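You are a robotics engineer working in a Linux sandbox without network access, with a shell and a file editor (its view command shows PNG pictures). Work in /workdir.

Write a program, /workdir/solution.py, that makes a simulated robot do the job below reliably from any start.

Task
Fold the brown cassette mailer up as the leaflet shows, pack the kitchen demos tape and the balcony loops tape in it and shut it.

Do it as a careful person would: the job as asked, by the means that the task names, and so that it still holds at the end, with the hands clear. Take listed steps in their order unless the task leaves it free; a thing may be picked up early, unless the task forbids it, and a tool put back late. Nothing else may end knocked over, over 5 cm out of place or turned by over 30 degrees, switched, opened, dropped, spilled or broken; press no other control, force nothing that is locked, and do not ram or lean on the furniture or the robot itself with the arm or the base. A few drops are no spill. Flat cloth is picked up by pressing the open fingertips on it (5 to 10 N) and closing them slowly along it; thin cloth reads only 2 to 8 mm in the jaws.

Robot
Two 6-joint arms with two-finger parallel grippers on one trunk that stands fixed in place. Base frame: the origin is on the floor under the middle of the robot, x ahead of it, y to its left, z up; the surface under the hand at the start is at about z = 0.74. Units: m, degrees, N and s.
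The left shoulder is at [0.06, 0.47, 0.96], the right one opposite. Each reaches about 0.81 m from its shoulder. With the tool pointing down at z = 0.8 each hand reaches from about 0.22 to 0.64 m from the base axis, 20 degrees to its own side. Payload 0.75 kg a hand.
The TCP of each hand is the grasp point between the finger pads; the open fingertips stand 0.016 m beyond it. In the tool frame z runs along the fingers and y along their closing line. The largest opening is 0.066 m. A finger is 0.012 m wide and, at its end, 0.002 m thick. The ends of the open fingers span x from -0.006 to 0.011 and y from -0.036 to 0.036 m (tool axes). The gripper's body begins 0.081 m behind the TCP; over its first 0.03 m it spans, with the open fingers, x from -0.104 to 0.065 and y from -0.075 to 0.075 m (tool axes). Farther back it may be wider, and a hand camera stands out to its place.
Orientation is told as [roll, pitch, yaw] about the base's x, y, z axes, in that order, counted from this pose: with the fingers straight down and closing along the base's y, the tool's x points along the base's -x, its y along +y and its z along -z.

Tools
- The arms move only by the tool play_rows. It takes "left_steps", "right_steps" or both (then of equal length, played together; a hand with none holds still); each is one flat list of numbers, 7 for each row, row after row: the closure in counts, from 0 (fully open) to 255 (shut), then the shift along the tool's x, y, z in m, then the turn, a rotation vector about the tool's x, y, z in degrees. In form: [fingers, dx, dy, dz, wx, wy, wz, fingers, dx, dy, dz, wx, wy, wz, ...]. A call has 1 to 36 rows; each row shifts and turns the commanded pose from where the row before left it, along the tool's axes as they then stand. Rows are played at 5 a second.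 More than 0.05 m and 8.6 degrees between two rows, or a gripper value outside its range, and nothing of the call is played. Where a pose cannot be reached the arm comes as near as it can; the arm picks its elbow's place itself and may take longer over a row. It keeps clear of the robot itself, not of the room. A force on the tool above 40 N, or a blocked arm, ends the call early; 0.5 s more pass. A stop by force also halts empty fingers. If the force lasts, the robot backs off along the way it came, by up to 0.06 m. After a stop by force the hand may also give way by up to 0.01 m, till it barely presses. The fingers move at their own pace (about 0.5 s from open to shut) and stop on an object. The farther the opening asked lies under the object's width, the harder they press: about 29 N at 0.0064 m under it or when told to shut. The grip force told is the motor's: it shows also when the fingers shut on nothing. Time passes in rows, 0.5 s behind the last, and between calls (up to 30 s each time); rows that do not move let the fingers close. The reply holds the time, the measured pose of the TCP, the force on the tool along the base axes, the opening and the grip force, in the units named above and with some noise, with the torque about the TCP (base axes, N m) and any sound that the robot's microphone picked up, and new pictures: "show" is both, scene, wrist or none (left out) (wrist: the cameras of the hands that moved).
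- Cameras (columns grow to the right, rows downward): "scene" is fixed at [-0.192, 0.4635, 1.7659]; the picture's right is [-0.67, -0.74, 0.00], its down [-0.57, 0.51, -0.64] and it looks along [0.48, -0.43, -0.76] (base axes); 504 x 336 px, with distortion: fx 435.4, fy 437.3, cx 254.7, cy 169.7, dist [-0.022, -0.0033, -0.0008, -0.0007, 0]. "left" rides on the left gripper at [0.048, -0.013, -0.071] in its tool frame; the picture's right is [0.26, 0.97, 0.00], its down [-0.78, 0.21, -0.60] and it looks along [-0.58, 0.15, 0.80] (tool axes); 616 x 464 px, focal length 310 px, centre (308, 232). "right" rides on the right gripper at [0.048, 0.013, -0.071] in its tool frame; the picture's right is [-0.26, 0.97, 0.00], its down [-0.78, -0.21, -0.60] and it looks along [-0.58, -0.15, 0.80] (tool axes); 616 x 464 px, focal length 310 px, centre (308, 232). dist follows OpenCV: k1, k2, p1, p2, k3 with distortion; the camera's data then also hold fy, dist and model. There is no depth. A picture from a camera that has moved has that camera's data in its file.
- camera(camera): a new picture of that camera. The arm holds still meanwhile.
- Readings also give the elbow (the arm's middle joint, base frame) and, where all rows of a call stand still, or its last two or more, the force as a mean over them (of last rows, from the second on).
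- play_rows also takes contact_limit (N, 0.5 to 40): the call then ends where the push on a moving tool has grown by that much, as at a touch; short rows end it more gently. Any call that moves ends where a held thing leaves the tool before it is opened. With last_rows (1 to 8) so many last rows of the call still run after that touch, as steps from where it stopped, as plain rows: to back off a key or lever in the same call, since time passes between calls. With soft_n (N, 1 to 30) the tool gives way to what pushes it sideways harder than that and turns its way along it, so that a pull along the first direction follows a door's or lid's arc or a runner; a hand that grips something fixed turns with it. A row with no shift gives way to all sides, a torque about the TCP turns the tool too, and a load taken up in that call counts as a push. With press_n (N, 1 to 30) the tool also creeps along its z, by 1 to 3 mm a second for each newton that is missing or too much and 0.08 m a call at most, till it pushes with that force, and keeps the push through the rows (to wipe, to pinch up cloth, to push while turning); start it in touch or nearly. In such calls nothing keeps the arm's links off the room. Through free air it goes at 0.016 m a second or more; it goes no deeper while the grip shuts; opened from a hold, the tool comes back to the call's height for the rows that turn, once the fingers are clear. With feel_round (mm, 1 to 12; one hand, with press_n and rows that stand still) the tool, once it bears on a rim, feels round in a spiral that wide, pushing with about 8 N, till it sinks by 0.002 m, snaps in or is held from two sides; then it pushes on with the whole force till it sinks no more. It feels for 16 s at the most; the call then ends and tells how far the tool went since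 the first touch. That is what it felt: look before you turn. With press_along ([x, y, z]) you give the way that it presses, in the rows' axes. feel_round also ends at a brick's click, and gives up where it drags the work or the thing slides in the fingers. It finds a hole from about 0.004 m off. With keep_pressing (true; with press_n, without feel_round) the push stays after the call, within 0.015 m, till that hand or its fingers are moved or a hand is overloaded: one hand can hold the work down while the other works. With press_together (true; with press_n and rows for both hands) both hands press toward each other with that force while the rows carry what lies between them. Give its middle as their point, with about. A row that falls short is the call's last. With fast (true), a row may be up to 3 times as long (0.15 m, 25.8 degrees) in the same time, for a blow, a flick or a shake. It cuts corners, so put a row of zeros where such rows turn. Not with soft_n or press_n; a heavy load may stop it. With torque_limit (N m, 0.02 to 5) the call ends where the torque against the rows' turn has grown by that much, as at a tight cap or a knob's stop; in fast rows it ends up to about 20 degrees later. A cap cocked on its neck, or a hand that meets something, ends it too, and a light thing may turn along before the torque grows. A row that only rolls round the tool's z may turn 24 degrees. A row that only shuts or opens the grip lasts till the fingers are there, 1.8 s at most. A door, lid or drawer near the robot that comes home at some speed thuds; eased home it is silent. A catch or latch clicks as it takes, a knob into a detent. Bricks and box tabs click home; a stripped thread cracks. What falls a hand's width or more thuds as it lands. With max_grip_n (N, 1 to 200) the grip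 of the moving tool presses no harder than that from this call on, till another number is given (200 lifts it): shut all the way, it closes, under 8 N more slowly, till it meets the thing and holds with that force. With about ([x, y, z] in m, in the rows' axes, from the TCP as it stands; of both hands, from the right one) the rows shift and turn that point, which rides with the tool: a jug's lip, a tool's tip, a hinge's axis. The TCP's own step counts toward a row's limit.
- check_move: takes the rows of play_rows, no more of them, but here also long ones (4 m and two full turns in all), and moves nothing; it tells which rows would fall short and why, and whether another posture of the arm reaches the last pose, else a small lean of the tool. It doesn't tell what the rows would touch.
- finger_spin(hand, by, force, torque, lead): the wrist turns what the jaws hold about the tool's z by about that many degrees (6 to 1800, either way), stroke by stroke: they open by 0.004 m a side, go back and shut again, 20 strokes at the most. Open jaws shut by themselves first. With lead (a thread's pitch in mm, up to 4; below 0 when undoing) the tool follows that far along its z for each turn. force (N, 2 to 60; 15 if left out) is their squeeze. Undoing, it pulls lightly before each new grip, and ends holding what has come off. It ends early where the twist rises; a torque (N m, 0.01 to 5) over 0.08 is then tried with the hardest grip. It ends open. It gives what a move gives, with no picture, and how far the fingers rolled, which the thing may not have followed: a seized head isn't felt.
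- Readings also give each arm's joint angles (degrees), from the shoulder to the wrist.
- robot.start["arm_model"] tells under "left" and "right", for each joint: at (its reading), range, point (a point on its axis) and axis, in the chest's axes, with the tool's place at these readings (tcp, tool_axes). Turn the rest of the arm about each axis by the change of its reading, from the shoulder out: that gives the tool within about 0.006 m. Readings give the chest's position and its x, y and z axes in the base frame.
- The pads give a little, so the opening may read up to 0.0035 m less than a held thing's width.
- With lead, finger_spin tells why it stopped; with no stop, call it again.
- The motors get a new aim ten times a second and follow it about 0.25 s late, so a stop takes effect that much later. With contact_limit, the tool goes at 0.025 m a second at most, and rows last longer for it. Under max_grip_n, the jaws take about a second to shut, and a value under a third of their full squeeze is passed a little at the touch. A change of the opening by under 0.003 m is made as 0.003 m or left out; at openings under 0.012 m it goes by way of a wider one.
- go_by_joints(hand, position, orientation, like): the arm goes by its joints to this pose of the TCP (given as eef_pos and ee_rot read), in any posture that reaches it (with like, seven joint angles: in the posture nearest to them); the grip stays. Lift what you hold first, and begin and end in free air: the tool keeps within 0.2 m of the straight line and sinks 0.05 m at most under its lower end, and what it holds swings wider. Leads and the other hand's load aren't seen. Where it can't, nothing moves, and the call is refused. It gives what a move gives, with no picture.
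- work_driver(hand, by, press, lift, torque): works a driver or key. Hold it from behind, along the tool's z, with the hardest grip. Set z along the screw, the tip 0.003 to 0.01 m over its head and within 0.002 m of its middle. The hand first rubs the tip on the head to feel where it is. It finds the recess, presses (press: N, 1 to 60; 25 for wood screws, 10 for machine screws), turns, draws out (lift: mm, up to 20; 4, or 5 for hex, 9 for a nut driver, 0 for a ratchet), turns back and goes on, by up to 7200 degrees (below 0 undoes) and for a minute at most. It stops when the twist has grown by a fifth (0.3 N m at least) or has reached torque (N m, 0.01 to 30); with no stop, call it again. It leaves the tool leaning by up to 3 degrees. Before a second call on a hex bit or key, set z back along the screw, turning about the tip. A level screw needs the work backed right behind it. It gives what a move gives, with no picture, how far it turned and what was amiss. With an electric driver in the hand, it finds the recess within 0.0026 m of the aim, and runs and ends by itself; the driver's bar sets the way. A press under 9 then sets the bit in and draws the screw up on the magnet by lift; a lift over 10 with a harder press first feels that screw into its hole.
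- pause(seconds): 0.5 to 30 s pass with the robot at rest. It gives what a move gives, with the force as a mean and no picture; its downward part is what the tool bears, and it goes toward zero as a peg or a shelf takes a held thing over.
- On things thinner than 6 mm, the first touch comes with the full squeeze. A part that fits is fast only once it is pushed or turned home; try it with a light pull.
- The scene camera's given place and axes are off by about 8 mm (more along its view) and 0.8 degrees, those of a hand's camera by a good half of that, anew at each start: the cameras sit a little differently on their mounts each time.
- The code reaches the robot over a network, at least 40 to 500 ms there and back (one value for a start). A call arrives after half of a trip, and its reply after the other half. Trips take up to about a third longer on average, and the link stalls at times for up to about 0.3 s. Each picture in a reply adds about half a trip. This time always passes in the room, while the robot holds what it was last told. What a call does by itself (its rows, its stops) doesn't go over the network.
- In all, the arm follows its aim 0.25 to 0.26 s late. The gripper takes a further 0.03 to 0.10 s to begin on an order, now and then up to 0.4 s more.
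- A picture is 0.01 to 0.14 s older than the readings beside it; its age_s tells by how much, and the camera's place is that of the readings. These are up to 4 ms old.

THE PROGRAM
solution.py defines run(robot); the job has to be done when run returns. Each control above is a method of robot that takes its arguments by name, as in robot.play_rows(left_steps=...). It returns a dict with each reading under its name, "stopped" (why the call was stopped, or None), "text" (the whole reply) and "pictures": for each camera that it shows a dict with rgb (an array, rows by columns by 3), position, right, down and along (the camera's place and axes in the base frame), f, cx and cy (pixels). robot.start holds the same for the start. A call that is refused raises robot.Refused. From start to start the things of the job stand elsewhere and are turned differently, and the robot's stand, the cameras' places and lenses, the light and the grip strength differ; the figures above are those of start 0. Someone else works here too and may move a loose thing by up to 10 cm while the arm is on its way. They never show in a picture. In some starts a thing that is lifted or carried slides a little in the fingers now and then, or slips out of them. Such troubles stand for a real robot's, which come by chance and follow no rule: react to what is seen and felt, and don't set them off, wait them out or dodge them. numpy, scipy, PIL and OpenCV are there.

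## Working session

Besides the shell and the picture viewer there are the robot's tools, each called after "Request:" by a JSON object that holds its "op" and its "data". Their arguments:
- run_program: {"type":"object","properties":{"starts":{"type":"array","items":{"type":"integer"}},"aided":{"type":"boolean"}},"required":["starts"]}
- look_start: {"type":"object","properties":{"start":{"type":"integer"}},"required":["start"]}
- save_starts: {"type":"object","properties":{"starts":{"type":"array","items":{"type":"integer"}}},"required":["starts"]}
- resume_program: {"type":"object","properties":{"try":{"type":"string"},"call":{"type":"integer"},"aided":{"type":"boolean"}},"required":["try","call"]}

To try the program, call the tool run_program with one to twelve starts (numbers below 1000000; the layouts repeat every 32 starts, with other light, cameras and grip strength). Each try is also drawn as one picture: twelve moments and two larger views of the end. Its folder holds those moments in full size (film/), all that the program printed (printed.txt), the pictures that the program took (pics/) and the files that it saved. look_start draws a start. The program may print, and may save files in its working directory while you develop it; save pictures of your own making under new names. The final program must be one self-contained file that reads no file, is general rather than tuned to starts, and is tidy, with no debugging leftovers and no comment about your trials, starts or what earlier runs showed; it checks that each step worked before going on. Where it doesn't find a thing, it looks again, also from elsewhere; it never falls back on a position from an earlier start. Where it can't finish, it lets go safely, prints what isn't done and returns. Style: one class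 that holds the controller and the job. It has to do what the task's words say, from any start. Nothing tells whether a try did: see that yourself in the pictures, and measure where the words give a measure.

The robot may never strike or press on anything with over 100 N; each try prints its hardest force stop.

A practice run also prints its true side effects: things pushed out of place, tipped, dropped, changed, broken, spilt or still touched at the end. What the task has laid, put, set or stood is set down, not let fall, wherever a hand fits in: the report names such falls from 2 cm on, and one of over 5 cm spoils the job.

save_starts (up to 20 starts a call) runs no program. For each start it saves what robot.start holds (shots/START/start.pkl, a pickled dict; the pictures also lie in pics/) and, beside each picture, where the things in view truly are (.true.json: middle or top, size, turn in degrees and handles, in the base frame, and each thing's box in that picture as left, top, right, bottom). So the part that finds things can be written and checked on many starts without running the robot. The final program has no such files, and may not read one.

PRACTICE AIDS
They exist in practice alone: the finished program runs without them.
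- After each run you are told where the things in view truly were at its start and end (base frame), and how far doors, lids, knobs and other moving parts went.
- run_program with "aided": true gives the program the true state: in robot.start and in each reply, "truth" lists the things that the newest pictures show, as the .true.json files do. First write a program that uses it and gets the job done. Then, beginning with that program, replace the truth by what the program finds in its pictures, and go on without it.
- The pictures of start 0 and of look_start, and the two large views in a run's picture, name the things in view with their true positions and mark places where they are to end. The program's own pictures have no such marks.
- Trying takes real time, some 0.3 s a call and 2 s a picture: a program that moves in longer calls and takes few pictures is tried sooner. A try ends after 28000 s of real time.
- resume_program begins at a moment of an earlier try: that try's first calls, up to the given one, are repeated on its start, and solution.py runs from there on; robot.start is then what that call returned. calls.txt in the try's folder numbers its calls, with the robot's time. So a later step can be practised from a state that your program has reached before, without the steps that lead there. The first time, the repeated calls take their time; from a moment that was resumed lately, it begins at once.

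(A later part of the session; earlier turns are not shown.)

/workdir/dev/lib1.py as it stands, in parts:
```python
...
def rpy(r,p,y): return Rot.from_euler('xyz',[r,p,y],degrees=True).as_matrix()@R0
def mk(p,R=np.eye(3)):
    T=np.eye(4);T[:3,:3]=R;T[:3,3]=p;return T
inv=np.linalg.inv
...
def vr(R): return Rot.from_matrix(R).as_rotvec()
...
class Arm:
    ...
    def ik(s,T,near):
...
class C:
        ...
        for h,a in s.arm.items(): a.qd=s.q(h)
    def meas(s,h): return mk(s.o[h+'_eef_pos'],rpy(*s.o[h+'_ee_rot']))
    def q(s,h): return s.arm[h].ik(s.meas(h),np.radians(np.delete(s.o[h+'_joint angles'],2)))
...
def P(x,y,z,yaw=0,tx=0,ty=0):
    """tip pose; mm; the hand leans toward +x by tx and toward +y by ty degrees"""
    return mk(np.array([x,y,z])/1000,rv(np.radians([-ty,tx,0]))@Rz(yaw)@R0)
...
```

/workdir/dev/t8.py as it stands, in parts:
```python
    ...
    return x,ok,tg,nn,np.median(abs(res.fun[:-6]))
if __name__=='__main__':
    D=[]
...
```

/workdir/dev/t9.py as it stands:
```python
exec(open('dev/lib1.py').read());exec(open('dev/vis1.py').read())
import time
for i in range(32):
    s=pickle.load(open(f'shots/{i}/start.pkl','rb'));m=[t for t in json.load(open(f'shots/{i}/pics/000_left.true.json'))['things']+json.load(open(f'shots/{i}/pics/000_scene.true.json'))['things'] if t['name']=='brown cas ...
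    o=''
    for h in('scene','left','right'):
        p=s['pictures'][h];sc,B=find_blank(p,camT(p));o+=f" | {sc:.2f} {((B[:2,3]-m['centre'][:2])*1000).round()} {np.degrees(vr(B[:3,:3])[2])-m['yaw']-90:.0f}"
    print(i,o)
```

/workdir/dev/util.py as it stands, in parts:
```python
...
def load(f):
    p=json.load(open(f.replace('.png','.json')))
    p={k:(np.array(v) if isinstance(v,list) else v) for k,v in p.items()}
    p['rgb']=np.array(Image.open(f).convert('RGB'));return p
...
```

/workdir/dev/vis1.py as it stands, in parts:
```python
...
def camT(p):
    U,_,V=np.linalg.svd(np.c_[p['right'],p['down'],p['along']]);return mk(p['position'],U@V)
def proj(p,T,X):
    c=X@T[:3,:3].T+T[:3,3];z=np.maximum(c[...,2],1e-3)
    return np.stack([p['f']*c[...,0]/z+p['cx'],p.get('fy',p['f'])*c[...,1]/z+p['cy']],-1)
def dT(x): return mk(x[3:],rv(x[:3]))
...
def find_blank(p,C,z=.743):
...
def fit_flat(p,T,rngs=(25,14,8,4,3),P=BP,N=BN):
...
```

Request:
{"op": "run_program", "data": {"starts": [2,5,8,13], "aided": true}}

```text
start 2: the program ran to its end; ended at 134 s after 50 calls; force stops 0; side effects: none; picture: runs/010_start2/film.png
truly, at the start (base frame, m): brown cassette mailer middle [0.336, 0.035, 0.741], turned -94.0 degrees; kitchen demos tape middle [0.395, -0.265, 0.784], turned -97.0 degrees; brown cassette mailer inside top [0.34, 0.035, 0.743], turned -94.0 degrees; balcony loops tape middle [0.386, -0.344, 0.784], turned -97.0 degrees; tape stand middle [0.39, -0.304, 0.753], turned -97.0 degrees; brown cassette mailer front wall middle [0.255, 0.041, 0.741], turned to 0.0 degrees (shut 90.0, open 0.0); brown cassette mailer right inner wall middle [0.324, -0.141, 0.741], turned to 0.0 degrees (shut 90.0, open 0.0); brown cassette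 mailer right front ear middle [0.249, -0.062, 0.741], turned to -0.0 degrees (shut 90.0, open 0.0); brown cassette mailer right wall top middle [0.326, -0.109, 0.741], turned to 0.0 degrees (shut 90.0, open 0.0); brown cassette mailer right outer wall middle [0.328, -0.077, 0.741], turned to -0.0 degrees (shut 90.0, open 0.0); brown cassette mailer back wall middle [0.417, 0.03, 0.741], turned to -0.0 degrees (shut 90.0, open 0.0); brown cassette mailer left front ear middle [0.263, 0.144, 0.741], turned to -0.0 degrees (shut 90.0, open 0.0); brown cassette mailer right back ear middle [0.409, -0.073, 0.741], turned to 0.0 degrees (shut 90.0, open 0.0); brown cassette mailer left outer wall middle [0.344, 0.148, 0.741], turned to -0.0 degrees (shut 90.0, open 0.0); brown cassette mailer left wall top middle [0.346, 0.18, 0.741], turned to 0.0 degrees (shut 90.0, open 0.0); brown cassette mailer left back ear middle [0.423, 0.133, 0.741], turned to 0.0 degrees (shut 90.0, open 0.0)
truly, at the end (base frame, m): brown cassette mailer middle [0.337, 0.036, 0.742], turned -94.0 degrees; kitchen demos tape middle [0.395, -0.265, 0.784], turned -97.0 degrees; brown cassette mailer inside top [0.341, 0.035, 0.743], turned -94.0 degrees; balcony loops tape middle [0.386, -0.344, 0.784], turned -97.0 degrees; tape stand middle [0.39, -0.304, 0.753], turned -97.0 degrees; brown cassette mailer left inner wall middle [0.349, 0.212, 0.742], turned to -0.0 degrees (shut 90.0, open 0.0); brown cassette mailer left wall top middle [0.347, 0.18, 0.742], turned to -0.0 degrees (shut 90.0, open 0.0); brown cassette mailer right inner wall middle [0.324, -0.14, 0.742], turned to -0.0 degrees (shut 90.0, open 0.0); brown cassette mailer left outer wall middle [0.344, 0.148, 0.742], turned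 to -0.0 degrees (shut 90.0, open 0.0); brown cassette mailer left front ear middle [0.264, 0.144, 0.742], turned to 0.0 degrees (shut 90.0, open 0.0); brown cassette mailer right wall top middle [0.326, -0.109, 0.742], turned to -0.0 degrees (shut 90.0, open 0.0); brown cassette mailer left back ear middle [0.424, 0.133, 0.742], turned to 0.0 degrees (shut 90.0, open 0.0); blue synth plug middle [0.57, -0.456, 0.747], turned -90.0 degrees; brown cassette mailer right outer wall middle [0.329, -0.077, 0.742], turned to 0.0 degrees (shut 90.0, open 0.0); blue synth plug middle [0.57, -0.481, 0.747], turned -90.0 degrees; green synth plug middle [0.57, -0.502, 0.747], turned -90.0 degrees
truly, parts that move: brown cassette mailer front wall turns from 90 (shut) to 0 (open) degrees: 0 at the start, 0 to 0 on the way, 0 at the end; brown cassette mailer right inner wall turns from 90 (shut) to 0 (open) degrees: 0 at the start, 0 to 0 on the way, -0 at the end; brown cassette mailer right front ear turns from 90 (shut) to 0 (open) degrees: -0 at the start, -0 to -0 on the way, 0 at the end; brown cassette mailer right wall top turns from 90 (shut) to 0 (open) degrees: 0 at the start, 0 to 0 on the way, -0 at the end; brown cassette mailer right outer wall turns from 90 (shut) to 0 (open) degrees: -0 at the start, -0 to -0 on the way, 0 at the end; brown cassette mailer back wall turns from 90 (shut) to 0 (open) degrees: -0 at the start, -0 to -0 on the way, 0 at the end; brown cassette mailer left front ear turns from 90 (shut) to 0 (open) degrees: -0 at the start, -0 to -0 on the way, 0 at the end; brown cassette mailer right back ear turns from 90 (shut) to 0 (open) degrees: 0 at the start, 0 to 0 on the way, 0 at the end
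 l tip [ 1.4 19.1  1.9] e [ 1.4 -0.9  3.9] [ 0.  -0.2  0.1] F [-3.5, 5.3, 5.3] w 0.0 23.6
 r tip [ -1.3 -17.3   2.9] e [-1.3  2.7  4.9] [ 0.5 -0.2  0.4] F [-3.9, -5.7, 5.5] w 0.0 26.1

start 5: the program ran to its end; ended at 145 s after 43 calls; force stops 0; side effects: none; picture: runs/010_start5/film.png
truly, at the start (base frame, m): brown cassette mailer middle [0.268, 0.118, 0.742], turned -62.0 degrees; kitchen demos tape middle [0.394, -0.117, 0.785], turned -97.0 degrees; brown cassette mailer inside top [0.271, 0.12, 0.743], turned -62.0 degrees; balcony loops tape middle [0.384, -0.197, 0.784], turned -97.0 degrees; tape stand middle [0.389, -0.157, 0.754], turned -97.0 degrees; brown cassette mailer right inner wall middle [0.351, -0.038, 0.742], turned to -0.1 degrees (shut 90.0, open 0.0); brown cassette mailer lid middle [0.41, 0.194, 0.742], turned to 0.0 degrees (shut 90.0, open 0.0); brown cassette mailer back wall middle [0.34, 0.157, 0.742], turned to -0.1 degrees (shut 90.0, open 0.0); brown cassette mailer right wall top middle [0.336, -0.01, 0.742], turned to -0.1 degrees (shut 90.0, open 0.0); brown cassette mailer left lid wing middle [0.366, 0.277, 0.742], turned to -0.0 degrees (shut 90.0, open 0.0); brown cassette mailer left back ear middle [0.29, 0.247, 0.742], turned to -0.0 degrees (shut 90.0, open 0.0); brown cassette mailer right lid wing middle [0.454, 0.112, 0.742], turned to -0.0 degrees (shut 90.0, open 0.0); brown cassette mailer right outer wall middle [0.321, 0.019, 0.742], turned to 0.1 degrees (shut 90.0, open 0.0); brown cassette mailer tuck flap middle [0.477, 0.23, 0.742], turned to 0.0 degrees (shut 90.0, open 0.0); brown cassette mailer right front ear middle [0.245, -0.01, 0.742], turned to -0.0 degrees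 (shut 90.0, open 0.0); brown cassette mailer right back ear middle [0.387, 0.065, 0.742], turned to -0.0 degrees (shut 90.0, open 0.0)
truly, at the end (base frame, m): brown cassette mailer middle [0.268, 0.116, 0.741], turned -62.0 degrees; kitchen demos tape middle [0.394, -0.117, 0.785], turned -97.0 degrees; brown cassette mailer inside top [0.272, 0.118, 0.743], turned -62.0 degrees; balcony loops tape middle [0.384, -0.197, 0.784], turned -97.0 degrees; brown cassette mailer left lid wing middle [0.368, 0.275, 0.742], turned to -0.0 degrees (shut 90.0, open 0.0); brown cassette mailer left back ear middle [0.291, 0.245, 0.742], turned to 0.0 degrees (shut 90.0, open 0.0); brown cassette mailer left inner wall middle [0.185, 0.272, 0.742], turned to -0.0 degrees (shut 90.0, open 0.0); brown cassette mailer left wall top middle [0.2, 0.244, 0.742], turned to -0.0 degrees (shut 90.0, open 0.0); brown cassette mailer left outer wall middle [0.216, 0.216, 0.742], turned to 0.0 degrees (shut 90.0, open 0.0); brown cassette mailer lid middle [0.411, 0.192, 0.742], turned to 0.0 degrees (shut 90.0, open 0.0); tape stand middle [0.389, -0.157, 0.754], turned -97.0 degrees; green synth plug middle [0.52, -0.352, 0.747], turned -90.0 degrees; blue synth plug middle [0.52, -0.331, 0.747], turned -90.0 degrees; green synth plug middle [0.52, -0.377, 0.747], turned -90.0 degrees; blue synth plug middle [0.52, -0.306, 0.747], turned -90.0 degrees; white synth plug middle [0.52, -0.398, 0.747], turned -90.0 degrees
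truly, parts that move: brown cassette mailer right inner wall turns from 90 (shut) to 0 (open) degrees: -0.1 at the start, -0.1 to -0 on the way, -0 at the end; brown cassette mailer lid turns from 90 (shut) to 0 (open) degrees: 0 at the start, 0 to 0 on the way, 0 at the end; brown cassette mailer back wall turns from 90 (shut) to 0 (open) degrees: -0.1 at the start, -0.1 to -0 on the way, 0 at the end; brown cassette mailer right wall top turns from 90 (shut) to 0 (open) degrees: -0.1 at the start, -0.1 to -0 on the way, -0 at the end; brown cassette mailer left lid wing turns from 90 (shut) to 0 (open) degrees: -0 at the start, -0 to -0 on the way, -0 at the end; brown cassette mailer left back ear turns from 90 (shut) to 0 (open) degrees: -0 at the start, -0 to -0 on the way, 0 at the end; brown cassette mailer right lid wing turns from 90 (shut) to 0 (open) degrees: -0 at the start, -0 to -0 on the way, -0 at the end; brown cassette mailer right outer wall turns from 90 (shut) to 0 (open) degrees: 0.1 at the start, 0 to 0.1 on the way, 0 at the end
 l tip [ 0.3 18.5  4.7] e [ 0.3 -1.5  3.7] [-0.3 -0.   0.1] F [-4.4, 8.5, 13.6] w 0.0 21.5
 r tip [  0.  -18.2  20.9] e [0.  1.8 4.9] [ 0.1 -0.7  0.2] F [1.7, 1.6, 1.6] w 0.0 20.9

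start 8: the program ran to its end; ended at 150 s after 50 calls; force stops 0; side effects: none; picture: runs/010_start8/film.png
truly, at the start (base frame, m): brown cassette mailer middle [0.314, 0.055, 0.741], turned -91.0 degrees; kitchen demos tape middle [0.448, -0.232, 0.784], turned -106.0 degrees; brown cassette mailer inside top [0.318, 0.055, 0.743], turned -91.0 degrees; balcony loops tape middle [0.426, -0.309, 0.784], turned -106.0 degrees; tape stand middle [0.437, -0.27, 0.753], turned -106.0 degrees; blue synth plug middle [0.57, -0.406, 0.747], turned -90.0 degrees; blue synth plug middle [0.57, -0.431, 0.747], turned -90.0 degrees; brown cassette mailer front wall middle [0.232, 0.057, 0.741], turned to 0.0 degrees (shut 90.0, open 0.0); brown cassette mailer right inner wall middle [0.309, -0.121, 0.741], turned to 0.0 degrees (shut 90.0, open 0.0); green synth plug middle [0.57, -0.452, 0.747], turned -90.0 degrees; brown cassette mailer back wall middle [0.395, 0.054, 0.741], turned to -0.0 degrees (shut 90.0, open 0.0); brown cassette mailer right outer wall middle [0.311, -0.057, 0.741], turned to -0.0 degrees (shut 90.0, open 0.0); brown cassette mailer left outer wall middle [0.316, 0.168, 0.741], turned to -0.0 degrees (shut 90.0, open 0.0); brown cassette mailer left front ear middle [0.236, 0.16, 0.741], turned to -0.0 degrees (shut 90.0, open 0.0); brown cassette mailer right wall top middle [0.31, -0.089, 0.741], turned to 0.0 degrees (shut 90.0, open 0.0); brown cassette mailer right back ear middle [0.391, -0.049, 0.741], turned to 0.0 degrees (shut 90.0, open 0.0)
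truly, at the end (base frame, m): brown cassette mailer middle [0.315, 0.054, 0.742], turned -91.0 degrees; kitchen demos tape middle [0.448, -0.232, 0.784], turned -106.0 degrees; brown cassette mailer inside top [0.319, 0.054, 0.743], turned -91.0 degrees; balcony loops tape middle [0.426, -0.309, 0.784], turned -106.0 degrees; tape stand middle [0.437, -0.27, 0.753], turned -106.0 degrees; brown cassette mailer left inner wall middle [0.32, 0.231, 0.742], turned to -0.0 degrees (shut 90.0, open 0.0); brown cassette mailer left wall top middle [0.319, 0.199, 0.742], turned to -0.0 degrees (shut 90.0, open 0.0); brown cassette mailer left outer wall middle [0.318, 0.167, 0.742], turned to -0.0 degrees (shut 90.0, open 0.0); brown cassette mailer left back ear middle [0.398, 0.155, 0.742], turned to 0.0 degrees (shut 90.0, open 0.0); brown cassette mailer left front ear middle [0.238, 0.159, 0.742], turned to -0.0 degrees (shut 90.0, open 0.0); brown cassette mailer right inner wall middle [0.311, -0.122, 0.742], turned to -0.0 degrees (shut 90.0, open 0.0); blue synth plug middle [0.57, -0.406, 0.747], turned -90.0 degrees; blue synth plug middle [0.57, -0.431, 0.747], turned -90.0 degrees; brown cassette mailer right wall top middle [0.312, -0.091, 0.742], turned to -0.0 degrees (shut 90.0, open 0.0); brown cassette mailer left lid wing middle [0.48, 0.143, 0.742], turned to 0.0 degrees (shut 90.0, open 0.0); green synth plug middle [0.57, -0.452, 0.747], turned -90.0 degrees
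truly, parts that move: brown cassette mailer front wall turns from 90 (shut) to 0 (open) degrees: 0 at the start, 0 to 0 on the way, 0 at the end; brown cassette mailer right inner wall turns from 90 (shut) to 0 (open) degrees: 0 at the start, 0 to 0 on the way, -0 at the end; brown cassette mailer back wall turns from 90 (shut) to 0 (open) degrees: -0 at the start, -0 to -0 on the way, 0 at the end; brown cassette mailer right outer wall turns from 90 (shut) to 0 (open) degrees: -0 at the start, -0 to -0 on the way, 0 at the end; brown cassette mailer left outer wall turns from 90 (shut) to 0 (open) degrees: -0 at the start, -0 to -0 on the way, -0 at the end; brown cassette mailer left front ear turns from 90 (shut) to 0 (open) degrees: -0 at the start, -0 to -0 on the way, -0 at the end; brown cassette mailer right wall top turns from 90 (shut) to 0 (open) degrees: 0 at the start, 0 to 0 on the way, -0 at the end; brown cassette mailer right back ear turns from 90 (shut) to 0 (open) degrees: 0 at the start, 0 to 0 on the way, 0 at the end
 l tip [ 1.  17.4  5.8] e [ 1.  -2.6  4.8] [-0.6 -0.2 -0. ] F [-2.7, 5.6, 6.9] w 0.0 20.5
 r tip [ -0.3 -16.5   0.5] e [-0.3  3.5  5.5] [ 0.5 -0.4  0. ] F [-3.0, -7.4, 9.5] w 0.0 18.1

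start 13: the simulator could not run this start; take another
```

```bash
cd /workdir; cat mont.py; ls runs/010_start2/pics | head -50; python3 mont.py 3 0.6 runs/010_start2/pics/00[3-9]*_left.png 2>&1 | tail -1; cat runs/010_start2/calls.txt | head -20
```

```text
import sys
from PIL import Image, ImageDraw
# mont.py cols scale files...
cols=int(sys.argv[1]); sc=float(sys.argv[2]); fs=sys.argv[3:]
ims=[Image.open(f).convert('RGB') for f in fs]
ims=[i.resize((int(i.width*sc),int(i.height*sc)),Image.LANCZOS) for i in ims]
w=max(i.width for i in ims);h=max(i.height for i in ims)
W=Image.new('RGB',(w*cols,h*((len(ims)+cols-1)//cols)))
d=ImageDraw.Draw(W)
for k,i in enumerate(ims):
    W.paste(i,(w*(k%cols),h*(k//cols))); d.text((w*(k%cols)+3,h*(k//cols)+3),fs[k].split('/')[-1],fill=(255,255,0))
W.save('/workdir/m.png')
000_left.json
000_left.png
000_right.json
000_right.png
000_scene.json
000_scene.png
005_left.json
005_left.png
005_right.json
005_right.png
006_left.json
006_left.png
006_right.json
006_right.png
007_left.json
007_left.png
007_right.json
007_right.png
009_left.json
009_left.png
009_right.json
009_right.png
010_left.json
010_left.png
010_right.json
010_right.png
013_left.json
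013_left.png
015_left.json
015_left.png
016_left.json
016_left.png
018_left.json
018_left.png
019_left.json
019_left.png
021_left.json
021_left.png
023_left.json
023_left.png
024_left.json
024_left.png
026_left.json
026_left.png
027_left.json
027_left.png
043_right.json
043_right.png
045_right.json
045_right.png
1 1.5 s go_by_joints
2 3.9 s go_by_joints
3 7.9 s play_rows
4 9.6 s play_rows
5 11.7 s play_rows
6 13.9 s play_rows
7 16.0 s play_rows
8 18.1 s play_rows
9 22.3 s play_rows
10 28.7 s play_rows
11 31.5 s play_rows
12 36.0 s play_rows
13 38.0 s play_rows
14 43.0 s play_rows
15 48.3 s play_rows
16 51.7 s play_rows
17 55.0 s play_rows
18 57.4 s play_rows
19 61.3 s play_rows
20 65.5 s play_rows
```

```bash
cd /workdir; python3 mont.py 4 0.65 runs/010_start2/pics/0{05,07,09,10}_left.png runs/010_start2/pics/0{05,07,09,10}_right.png  runs/010_start5/pics/0{05,07,09,10}_left.png
```

```text
(no output)
```

View /workdir/m.png

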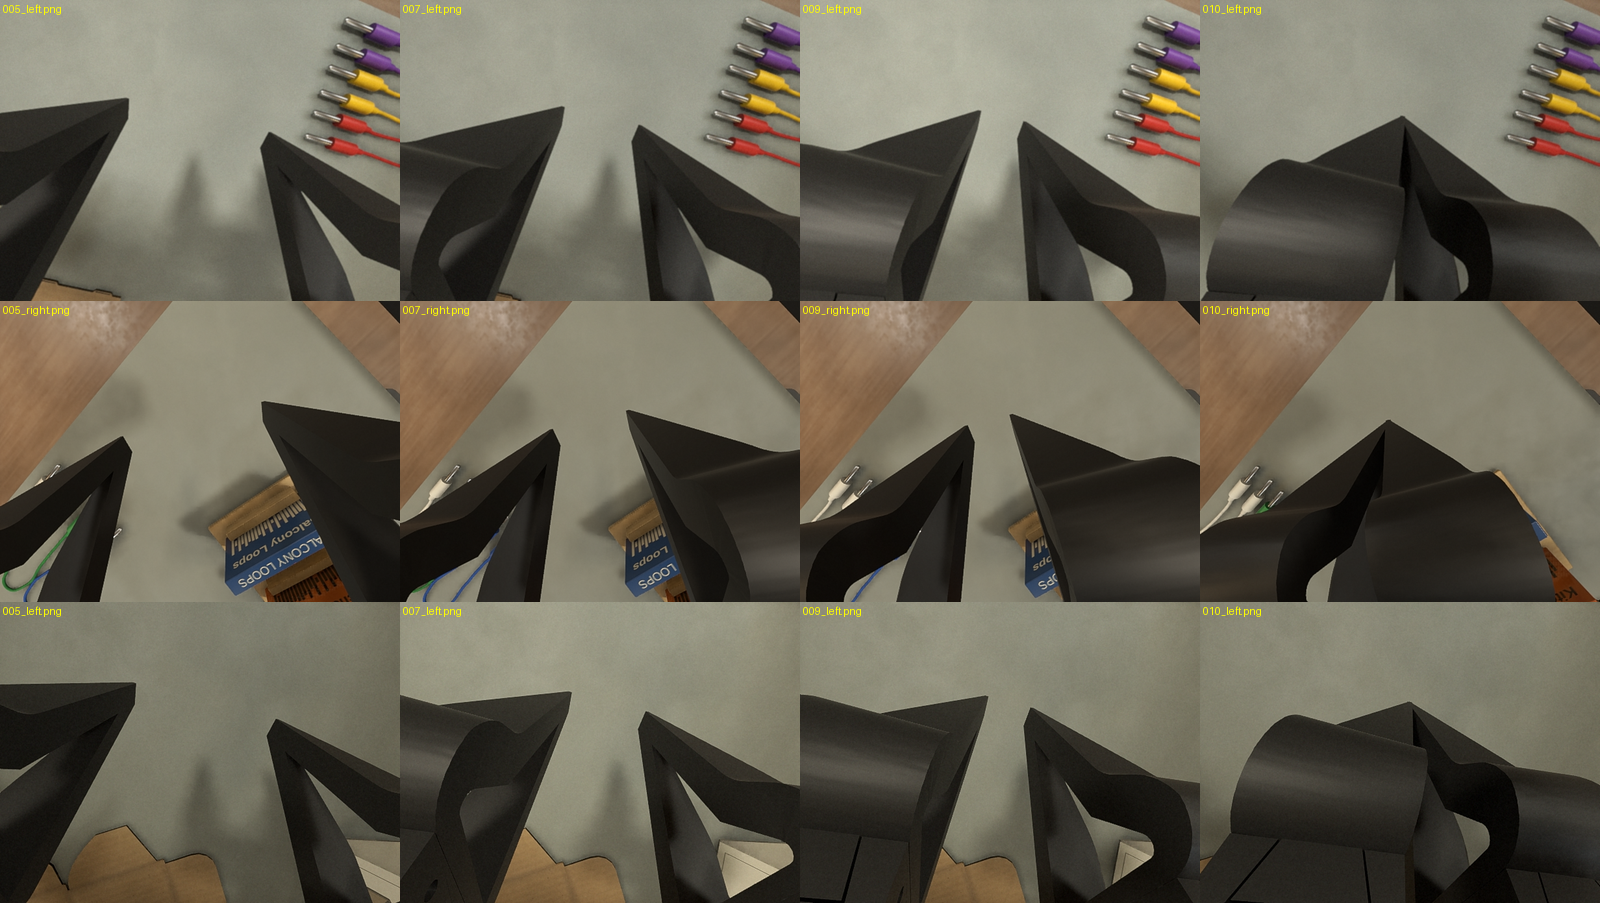

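```bash
cd /workdir; cat > dev/t10.py <<'E'
import sys;sys.path.insert(0,'dev')
exec(open('dev/lib1.py').read());exec(open('dev/vis1.py').read())
from scipy.sparse import lil_matrix
def model(m,w,L=32):
    a0,a1,e0,e1,b0,b1,t0,t1=m[:8];P=[];D=[];O=[]
    for sg in(1,-1):
        for s in np.arange(3,44,3.):
            P.append([-a0-a1*s,sg*(w/2+e0+e1*s),16-s]);D.append([-a1,sg*e1,-1]);O.append([-1,-sg,0])
            if s<L: P.append([b0+b1*s,sg*(w/2+t0+t1*s),16-s]);D.append([b1,sg*t1,-1]);O.append([1,sg,0])
        for x in (0,2,4,6):
            P.append([x,sg*(w/2+m[8]),16]);D.append([1,0,0]);O.append([0,-sg,1])
    return np.array(P)/1000,np.array(D,float),np.array(O,float)
def edges(p,T,P,D,O,r):
    f=gaussian_filter(np.minimum(p['rgb'].astype(float).mean(-1),110),.7)
    uv=proj(p,T,P);t=proj(p,T,P+D*1e-4)-uv;n=proj(p,T,P+O*1e-4)-uv
    nn=np.c_[-t[:,1],t[:,0]];nn/=np.linalg.norm(nn,axis=1)[:,None];nn*=np.sign((nn*n).sum(1))[:,None]
    s=np.arange(-r-3,r+3.1,.5);q=uv[:,None]+s[None,:,None]*nn[:,None]-.5
    ok=(uv[:,0]>5)&(uv[:,0]<610)&(uv[:,1]<458)
    v=map_coordinates(f,[q[...,1],q[...,0]],order=1,mode='nearest')
    g=(v[:,4:]-v[:,:-4])*(v[:,:-4]<70);ss=s[2:-2];k=g[:,4:-4].argmax(1)+4;i=np.arange(len(k));ok&=g[i,k]>15
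    raw=map_coordinates(p['rgb'].astype(float).mean(-1),[q[...,1],q[...,0]],order=1,mode='nearest');g=raw[:,4:]-raw[:,:-4]
    w=np.stack([np.maximum(g[i,k+d],0)**2 for d in range(-3,4)],1);off=ss[k]+.5*(w@np.arange(-3,4))/(w.sum(1)+1e-9)
    return ok,uv+nn*off[:,None],nn
SG=np.r_[[.008]*3,[.003]*3]
def fitm(ps,T0,m,x=np.zeros(6),rs=(22,10,4,3)):
    M=[model(m,w) for p,w in ps]
    for r in rs:
        E=[edges(p,T0@dT(x),*k,r) for (p,w),k in zip(ps,M)]
        fn=lambda x:np.concatenate([((proj(p,T0@dT(x),k[0][ok])-tg[ok])*nn[ok]).sum(1) for (p,w),k,(ok,tg,nn) in zip(ps,M,E)]+[x/SG*.5])
        res=least_squares(fn,x,loss='cauchy',f_scale=max(.7,r/5),x_scale=SG);x=res.x
    return x,E,np.median(abs(res.fun[:-6]))
if __name__=='__main__':
    D=[]
    for st in(2,5,8):
        L=pickle.load(open(f'runs/010_start{st}/log.pkl','rb'));L=[l['o'] for l in L if l['tag']=='finger'][:4]
        for h in('left','right'):
            o=L[0];M=mk(o[h+'_eef_pos'],rpy(*o[h+'_ee_rot']))
            D.append([[(o['pictures'][h],o[h+'_width']*1000) for o in L],inv(camT(o['pictures'][h]))@M,np.zeros(6),h]);print([w for p,w in D[-1][0]])
    for i in range(32):
        if i in(2,5,8): continue
        s=pickle.load(open(f'shots/{i}/start.pkl','rb'))
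        for h in('left','right'):
            p=s['pictures'][h];M=mk(s[h+'_eef_pos'],rpy(*s[h+'_ee_rot']));D.append([[(p,66)],inv(camT(p))@M,np.zeros(6),h])
    m=np.array([1.257,.354,-.125,.095,8.476,.207,2.539,.411,0]);N=len(D);K=len(m)
    for it in range(4):
        EE=[]
        for d in D:
            d[2],E,e=fitm(d[0],d[1],m,d[2],(22,10,4) if it<2 else(5,3));EE.append((E,e))
        n=[sum(k[0].sum() for k in E)+6 for E,e in EE];S=lil_matrix((sum(n),K+6*N));o=0
        for k in range(N): S[o:o+n[k],:K]=1;S[o:o+n[k],K+6*k:K+6+6*k]=1;o+=n[k]
        def fn(z):
            out=[];cache={}
            for k,(d,(E,e)) in enumerate(zip(D,EE)):
                x=z[K+6*k:K+6+6*k]
                for (p,w),(ok,tg,nn) in zip(d[0],E):
                    if w not in cache: cache[w]=model(z[:K],w)[0]
                    out.append(((proj(p,d[1]@dT(x),cache[w][ok])-tg[ok])*nn[ok]).sum(1))
                out.append(x/SG*.5)
            return np.concatenate(out)
        z=least_squares(fn,np.r_[m,np.ravel([d[2] for d in D])],jac_sparsity=S,loss='soft_l1',x_scale=np.r_[[1,.03]*4,1,np.tile(SG,N)],max_nfev=25).x
        m=z[:K];X=z[K:].reshape(N,6)
        for d,x in zip(D,X): d[2]=x
        print(np.round(m,3).tolist(),np.median([e[1] for e in EE]),[round(e[1],2) for e in EE[:6]],'mean',X.mean(0)*1000,'sd',X.std(0)*1000)
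    print(X[:6]*1000)
    for d in D[:6]:
        print([ (fitm([pw],d[1],m)[0]*1000).round(1).tolist() for pw in d[0][::2]])
    pickle.dump((m,X[:6]),open('dev/mount.pkl','wb'))
E
time python3 dev/t10.py
```

```text
[66.0, 49.9, 35.1, 20.0]
[66.0, 49.9, 35.1, 20.0]
[66.10000000000001, 49.9, 35.1, 20.0]
[66.10000000000001, 49.9, 35.1, 20.0]
[66.10000000000001, 50.2, 35.0, 20.1]
[66.10000000000001, 50.2, 35.0, 20.1]
[1.262, 0.363, -0.057, 0.101, 8.437, 0.203, 2.12, 0.43, -0.007] 0.14670884946259924 [np.float64(0.28), np.float64(0.21), np.float64(0.2), np.float64(0.22), np.float64(0.15), np.float64(0.16)] mean [ 0.82  0.38  4.09  0.04  0.24 -0.01] sd [10.11  6.61 25.13  3.29  3.46  5.14]
[1.3, 0.364, -0.062, 0.101, 8.39, 0.204, 2.121, 0.429, -0.007] 0.07917942123106671 [np.float64(0.13), np.float64(0.13), np.float64(0.12), np.float64(0.13), np.float64(0.12), np.float64(0.1)] mean [ 0.66  0.5   3.29  0.12  0.15 -0.07] sd [10.05  6.39 23.93  3.32  3.58  5.2 ]
[1.218, 0.364, -0.062, 0.101, 8.468, 0.203, 2.112, 0.43, -0.007] 0.07671926097035053 [np.float64(0.13), np.float64(0.13), np.float64(0.12), np.float64(0.13), np.float64(0.12), np.float64(0.1)] mean [ 0.31  0.65  3.19  0.04  0.15 -0.08] sd [ 7.82  7.61 23.2   3.32  3.59  5.19]
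[1.208, 0.364, -0.061, 0.101, 8.48, 0.203, 2.112, 0.43, -0.009] 0.07799682821654827 [np.float64(0.13), np.float64(0.13), np.float64(0.12), np.float64(0.13), np.float64(0.12), np.float64(0.1)] mean [ 0.28  0.66  3.2   0.03  0.16 -0.09] sd [ 7.65  7.8  23.18  3.31  3.59  5.18]
[[ 3.81 -8.75 -2.38 -0.99 -0.61 -3.45]
 [-1.26  1.66 -6.34 -2.02 -4.31 -5.26]
 [ 3.    0.91 -0.56  5.22  1.48  0.38]
 [ 8.77  0.52 -9.76  2.56  1.2   1.56]
 [11.38 -0.75 -4.65 -1.55 -3.17 -0.57]
 [-6.49 -0.71  2.88 -4.8  -1.38 10.65]]
[[4.5, -7.0, -1.8, -1.0, -0.6, -3.3], [4.8, -9.1, -0.7, -1.1, -0.6, -3.3]]
[[-0.9, 3.8, -6.3, -2.0, -4.3, -5.2], [-3.3, 0.8, -8.3, -2.2, -4.4, -4.9]]
[[3.3, 1.9, -0.7, 5.2, 1.5, 0.4], [3.1, -0.2, 0.1, 5.1, 1.5, 0.6]]
[[7.6, 0.7, -10.2, 2.5, 1.2, 1.7], [8.0, 0.1, -10.9, 2.5, 1.2, 1.7]]
[[11.8, 0.6, -4.6, -1.5, -3.2, -0.6], [11.9, -1.0, -3.7, -1.5, -3.2, -0.7]]
[[-6.8, 0.0, 2.8, -4.8, -1.4, 10.6], [-6.9, -1.3, 1.9, -4.7, -1.4, 10.3]]
real	0m32.288s
user	0m31.832s
sys	0m0.344s
```

```bash
cd /workdir; cat > dev/t11.py <<'E'
import sys;sys.path.insert(0,'dev')
exec(open('dev/lib1.py').read());exec(open('dev/vis1.py').read())
m,X=pickle.load(open('dev/mount.pkl','rb'))
out={}
for si,st in enumerate((2,5,8)):
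    L=pickle.load(open(f'runs/010_start{st}/log.pkl','rb'))
    t=[t for t in pickle.load(open(f'shots/{st}/start.pkl','rb')).get('truth',[])]
    V=[]
    for l in L:
        if l['tag']!='view': continue
        o=l['o'];h=list(o['pictures'])[0];p=o['pictures'][h];a=Arm(h)
        M=mk(o[h+'_eef_pos'],rpy(*o[h+'_ee_rot']));q=a.ik(M,np.radians(np.delete(o[h+'_joint angles'],2)))
        CT=inv(camT(p))@M@dT(X[2*si+(h=='right')])
        sc,B=find_blank(p,M@inv(CT));T,I,n,e=fit_flat(p,CT@inv(M)@B)
        tr=[t for t in o['truth'] if t['name']=='brown cassette mailer']
        Bm=M@inv(CT)@T
        print(st,h,round(sc,2),n,round(e,2),Bm[:3,3]*1000,np.degrees(vr(Bm[:3,:3])),tr and (tr[0]['centre'],tr[0]['yaw']+90))
        V.append(dict(h=h,q=q,CT=CT,T=T,I=I,n=n,e=e,dir=l['dir'],tr=tr))
    out[st]=dict(V=V,touch={h:[(Arm(h).ik(mk(l['o'][h+'_eef_pos'],rpy(*l['o'][h+'_ee_rot'])),np.radians(np.delete(l['o'][h+'_joint angles'],2))),l['qd'][h],l['o'][h+'_wrist_force']) for l in L if l['tag']=='touch '+h] for h in('left','right')})
pickle.dump(out,open('dev/views.pkl','wb'))
E
time python3 dev/t11.py
```

```text
2 left 0.46 160 0.26 [335.16  39.33 736.69] [ 0.89 -1.96 -6.8 ] ([0.336, 0.035, 0.741], -4.0)
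2 left 0.54 244 0.23 [329.27  41.09 733.12] [ 1.34 -1.89 -6.89] ([0.336, 0.035, 0.741], -4.0)
2 left 0.51 162 0.18 [338.54  34.97 742.52] [ 0.43 -1.34 -6.65] ([0.336, 0.035, 0.741], -4.0)
2 left 0.49 139 0.19 [336.16  34.6  741.81] [ 0.36 -1.28 -7.01] ([0.336, 0.035, 0.741], -4.0)
2 left 0.53 279 0.18 [328.44  46.55 726.66] [ 1.55 -1.51 -6.31] ([0.336, 0.035, 0.741], -4.0)
2 left 0.38 118 0.16 [335.32  36.79 740.14] [ 0.72 -1.47 -7.07] ([0.336, 0.035, 0.741], -4.0)
2 left 0.54 168 0.3 [337.4   37.15 739.15] [ 0.58 -1.65 -6.52] ([0.336, 0.035, 0.741], -4.0)
2 left 0.45 135 0.28 [333.91  37.67 737.52] [ 0.83 -1.94 -6.97] ([0.336, 0.035, 0.741], -4.0)
2 left 0.5 159 0.24 [332.83  34.83 739.64] [ 0.81 -2.02 -7.  ] ([0.336, 0.035, 0.741], -4.0)
2 left 0.45 196 0.23 [329.58  41.49 732.31] [ 1.22 -1.9  -6.77] ([0.336, 0.035, 0.741], -4.0)
2 right 0.42 131 0.21 [334.35  33.06 739.23] [-0.15 -0.39 -2.69] ([0.336, 0.035, 0.742], -4.0)
2 right 0.45 142 0.15 [336.18  32.35 741.63] [-0.72  0.17 -2.84] ([0.336, 0.035, 0.742], -4.0)
2 right 0.62 185 0.15 [337.21  33.36 742.18] [-0.83 -0.03 -2.98] ([0.336, 0.035, 0.742], -4.0)
2 right 0.46 130 0.17 [336.86  35.09 741.84] [-0.81  0.16 -3.1 ] ([0.336, 0.035, 0.742], -4.0)
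2 right 0.5 149 0.18 [335.05  30.94 738.22] [-0.31 -0.31 -2.6 ] ([0.336, 0.035, 0.742], -4.0)
2 right 0.56 168 0.21 [336.68  32.9  740.41] [-0.68 -0.12 -2.77] ([0.336, 0.035, 0.742], -4.0)
2 right 0.62 203 0.15 [336.09  28.27 738.1 ] [-0.27 -0.42 -2.7 ] ([0.336, 0.035, 0.742], -4.0)
2 right 0.36 95 0.09 [337.69  30.03 738.7 ] [-0.3   0.19 -2.86] ([0.336, 0.035, 0.742], -4.0)
2 right 0.45 139 0.31 [337.88  31.08 739.5 ] [-0.65 -0.45 -2.73] ([0.336, 0.035, 0.742], -4.0)
2 right 0.8 308 0.13 [330.16  32.65 736.82] [-0.32 -0.42 -2.46] ([0.336, 0.035, 0.742], -4.0)
5 left 0.41 101 0.28 [268.22 115.66 740.62] [ 0.85 -0.76 29.33] ([0.268, 0.118, 0.742], 28.0)
5 left 0.32 81 0.25 [274.17 115.89 737.85] [-0.06 -1.61 29.21] ([0.268, 0.118, 0.742], 28.0)
5 left 0.36 101 0.3 [271.92 118.49 741.25] [-0.56 -1.07 29.11] ([0.268, 0.118, 0.742], 28.0)
5 left 0.41 96 0.14 [271.4  115.54 741.64] [-0.63 -0.82 28.98] ([0.268, 0.118, 0.742], 28.0)
5 left 0.47 111 0.18 [270.6  116.07 741.72] [-0.77 -0.82 29.  ] ([0.268, 0.118, 0.742], 28.0)
5 left 0.36 109 0.26 [272.83 119.5  736.99] [ 0.41 -1.2  29.13] ([0.268, 0.118, 0.742], 28.0)
5 left 0.42 113 0.22 [272.26 117.95 741.3 ] [-0.8  -1.17 29.09] ([0.268, 0.118, 0.742], 28.0)
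5 left 0.41 128 0.18 [266.29 112.96 742.75] [-1.06 -0.31 28.6 ] ([0.268, 0.118, 0.742], 28.0)
5 left 0.38 114 0.2 [270.56 121.26 736.48] [ 0.62 -0.25 29.07] ([0.268, 0.118, 0.742], 28.0)
5 left 0.5 158 0.38 [269.33 115.78 740.33] [ 0.7  -0.68 29.2 ] ([0.268, 0.118, 0.742], 28.0)
5 right 0.51 136 0.15 [271.74 117.47 741.95] [ 0.15  0.17 26.7 ] ([0.268, 0.116, 0.741], 28.0)
5 right 0.58 183 0.21 [268.67 117.48 745.92] [ 1.07  0.46 27.02] ([0.268, 0.116, 0.741], 28.0)
5 right 0.43 128 0.19 [271.13 119.97 742.87] [ 0.49 -0.17 26.62] ([0.268, 0.116, 0.741], 28.0)
5 right 0.44 139 0.18 [268.19 120.54 745.58] [ 1.4  -0.36 27.14] ([0.268, 0.116, 0.741], 28.0)
5 right 0.45 107 0.16 [270.24 119.48 742.93] [ 0.26 -0.3  26.64] ([0.268, 0.116, 0.741], 28.0)
5 right 0.55 160 0.18 [270.7  118.67 745.33] [ 1.   -0.24 26.91] ([0.268, 0.116, 0.741], 28.0)
5 right 0.47 122 0.13 [269.7  118.55 744.75] [ 0.39  0.08 26.75] ([0.268, 0.116, 0.741], 28.0)
5 right 0.53 145 0.18 [271.28 118.72 744.14] [ 0.52 -0.22 26.77] ([0.268, 0.116, 0.741], 28.0)
5 right 0.5 160 0.2 [268.52 118.53 745.64] [ 0.97  0.22 26.93] ([0.268, 0.116, 0.741], 28.0)
5 right 0.66 230 0.13 [274.8  114.03 734.38] [-0.7   0.56 26.88] ([0.268, 0.116, 0.741], 28.0)
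8 left 0.39 93 0.27 [307.67  48.26 742.1 ] [-1.73  0.13 -4.14] ([0.314, 0.055, 0.741], -1.0)
8 left 0.5 165 0.25 [317.65  52.75 739.89] [-2.19 -2.45 -3.08] ([0.314, 0.055, 0.741], -1.0)
8 left 0.37 107 0.38 [308.86  49.99 742.6 ] [-1.46 -0.38 -4.35] ([0.314, 0.055, 0.741], -1.0)
8 left 0.4 103 0.24 [314.31  48.87 742.27] [-2.29 -2.   -2.85] ([0.314, 0.055, 0.741], -1.0)
8 left 0.51 172 0.21 [319.53  53.39 737.82] [-1.66 -3.12 -2.13] ([0.314, 0.055, 0.741], -1.0)
8 left 0.39 129 0.2 [314.93  52.43 742.98] [-1.77 -2.02 -3.06] ([0.314, 0.055, 0.741], -1.0)
8 left 0.51 193 0.26 [316.91  48.2  746.45] [-2.06 -2.39 -3.04] ([0.314, 0.055, 0.741], -1.0)
8 left 0.25 64 0.27 [311.33  46.31 742.55] [-1.86  0.43 -4.46] ([0.314, 0.055, 0.741], -1.0)
8 left 0.52 196 0.2 [311.67  48.23 747.46] [-1.6  -1.76 -3.52] ([0.314, 0.055, 0.741], -1.0)
8 left 0.62 212 0.2 [317.51  56.03 743.11] [-0.48 -2.77 -2.81] ([0.314, 0.055, 0.741], -1.0)
8 right 0.46 140 0.23 [313.18  45.38 737.26] [-1.61 -0.76  1.34] ([0.314, 0.052, 0.741], -1.0)
8 right 0.43 152 0.27 [307.66  46.42 736.13] [-0.31 -1.38  1.71] ([0.314, 0.052, 0.741], -1.0)
8 right 0.61 185 0.13 [315.85  46.78 739.78] [-1.18 -0.37  1.51] ([0.314, 0.052, 0.741], -1.0)
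8 right 0.47 148 0.17 [311.66  48.22 737.15] [-0.89 -0.68  2.04] ([0.314, 0.052, 0.741], -1.0)
8 right 0.52 162 0.19 [313.48  47.38 738.98] [-1.22 -0.22  1.69] ([0.314, 0.052, 0.741], -1.0)
8 right 0.44 151 0.21 [313.29  46.8  736.33] [-1.52 -1.24  1.8 ] ([0.314, 0.052, 0.741], -1.0)
8 right 0.57 190 0.22 [308.7   46.37 736.13] [ 0.09 -1.15  1.79] ([0.314, 0.052, 0.741], -1.0)
8 right 0.49 172 0.27 [309.53  44.09 736.44] [-0.25 -0.83  1.55] ([0.314, 0.052, 0.741], -1.0)
8 right 0.33 103 0.27 [312.72  46.36 737.28] [-0.58 -0.81  1.63] ([0.314, 0.052, 0.741], -1.0)
8 right 0.29 96 0.21 [316.96  50.55 740.44] [-2.15  0.01  1.63] ([0.314, 0.052, 0.741], -1.0)
real	0m12.795s
user	0m12.627s
sys	0m0.312s
```

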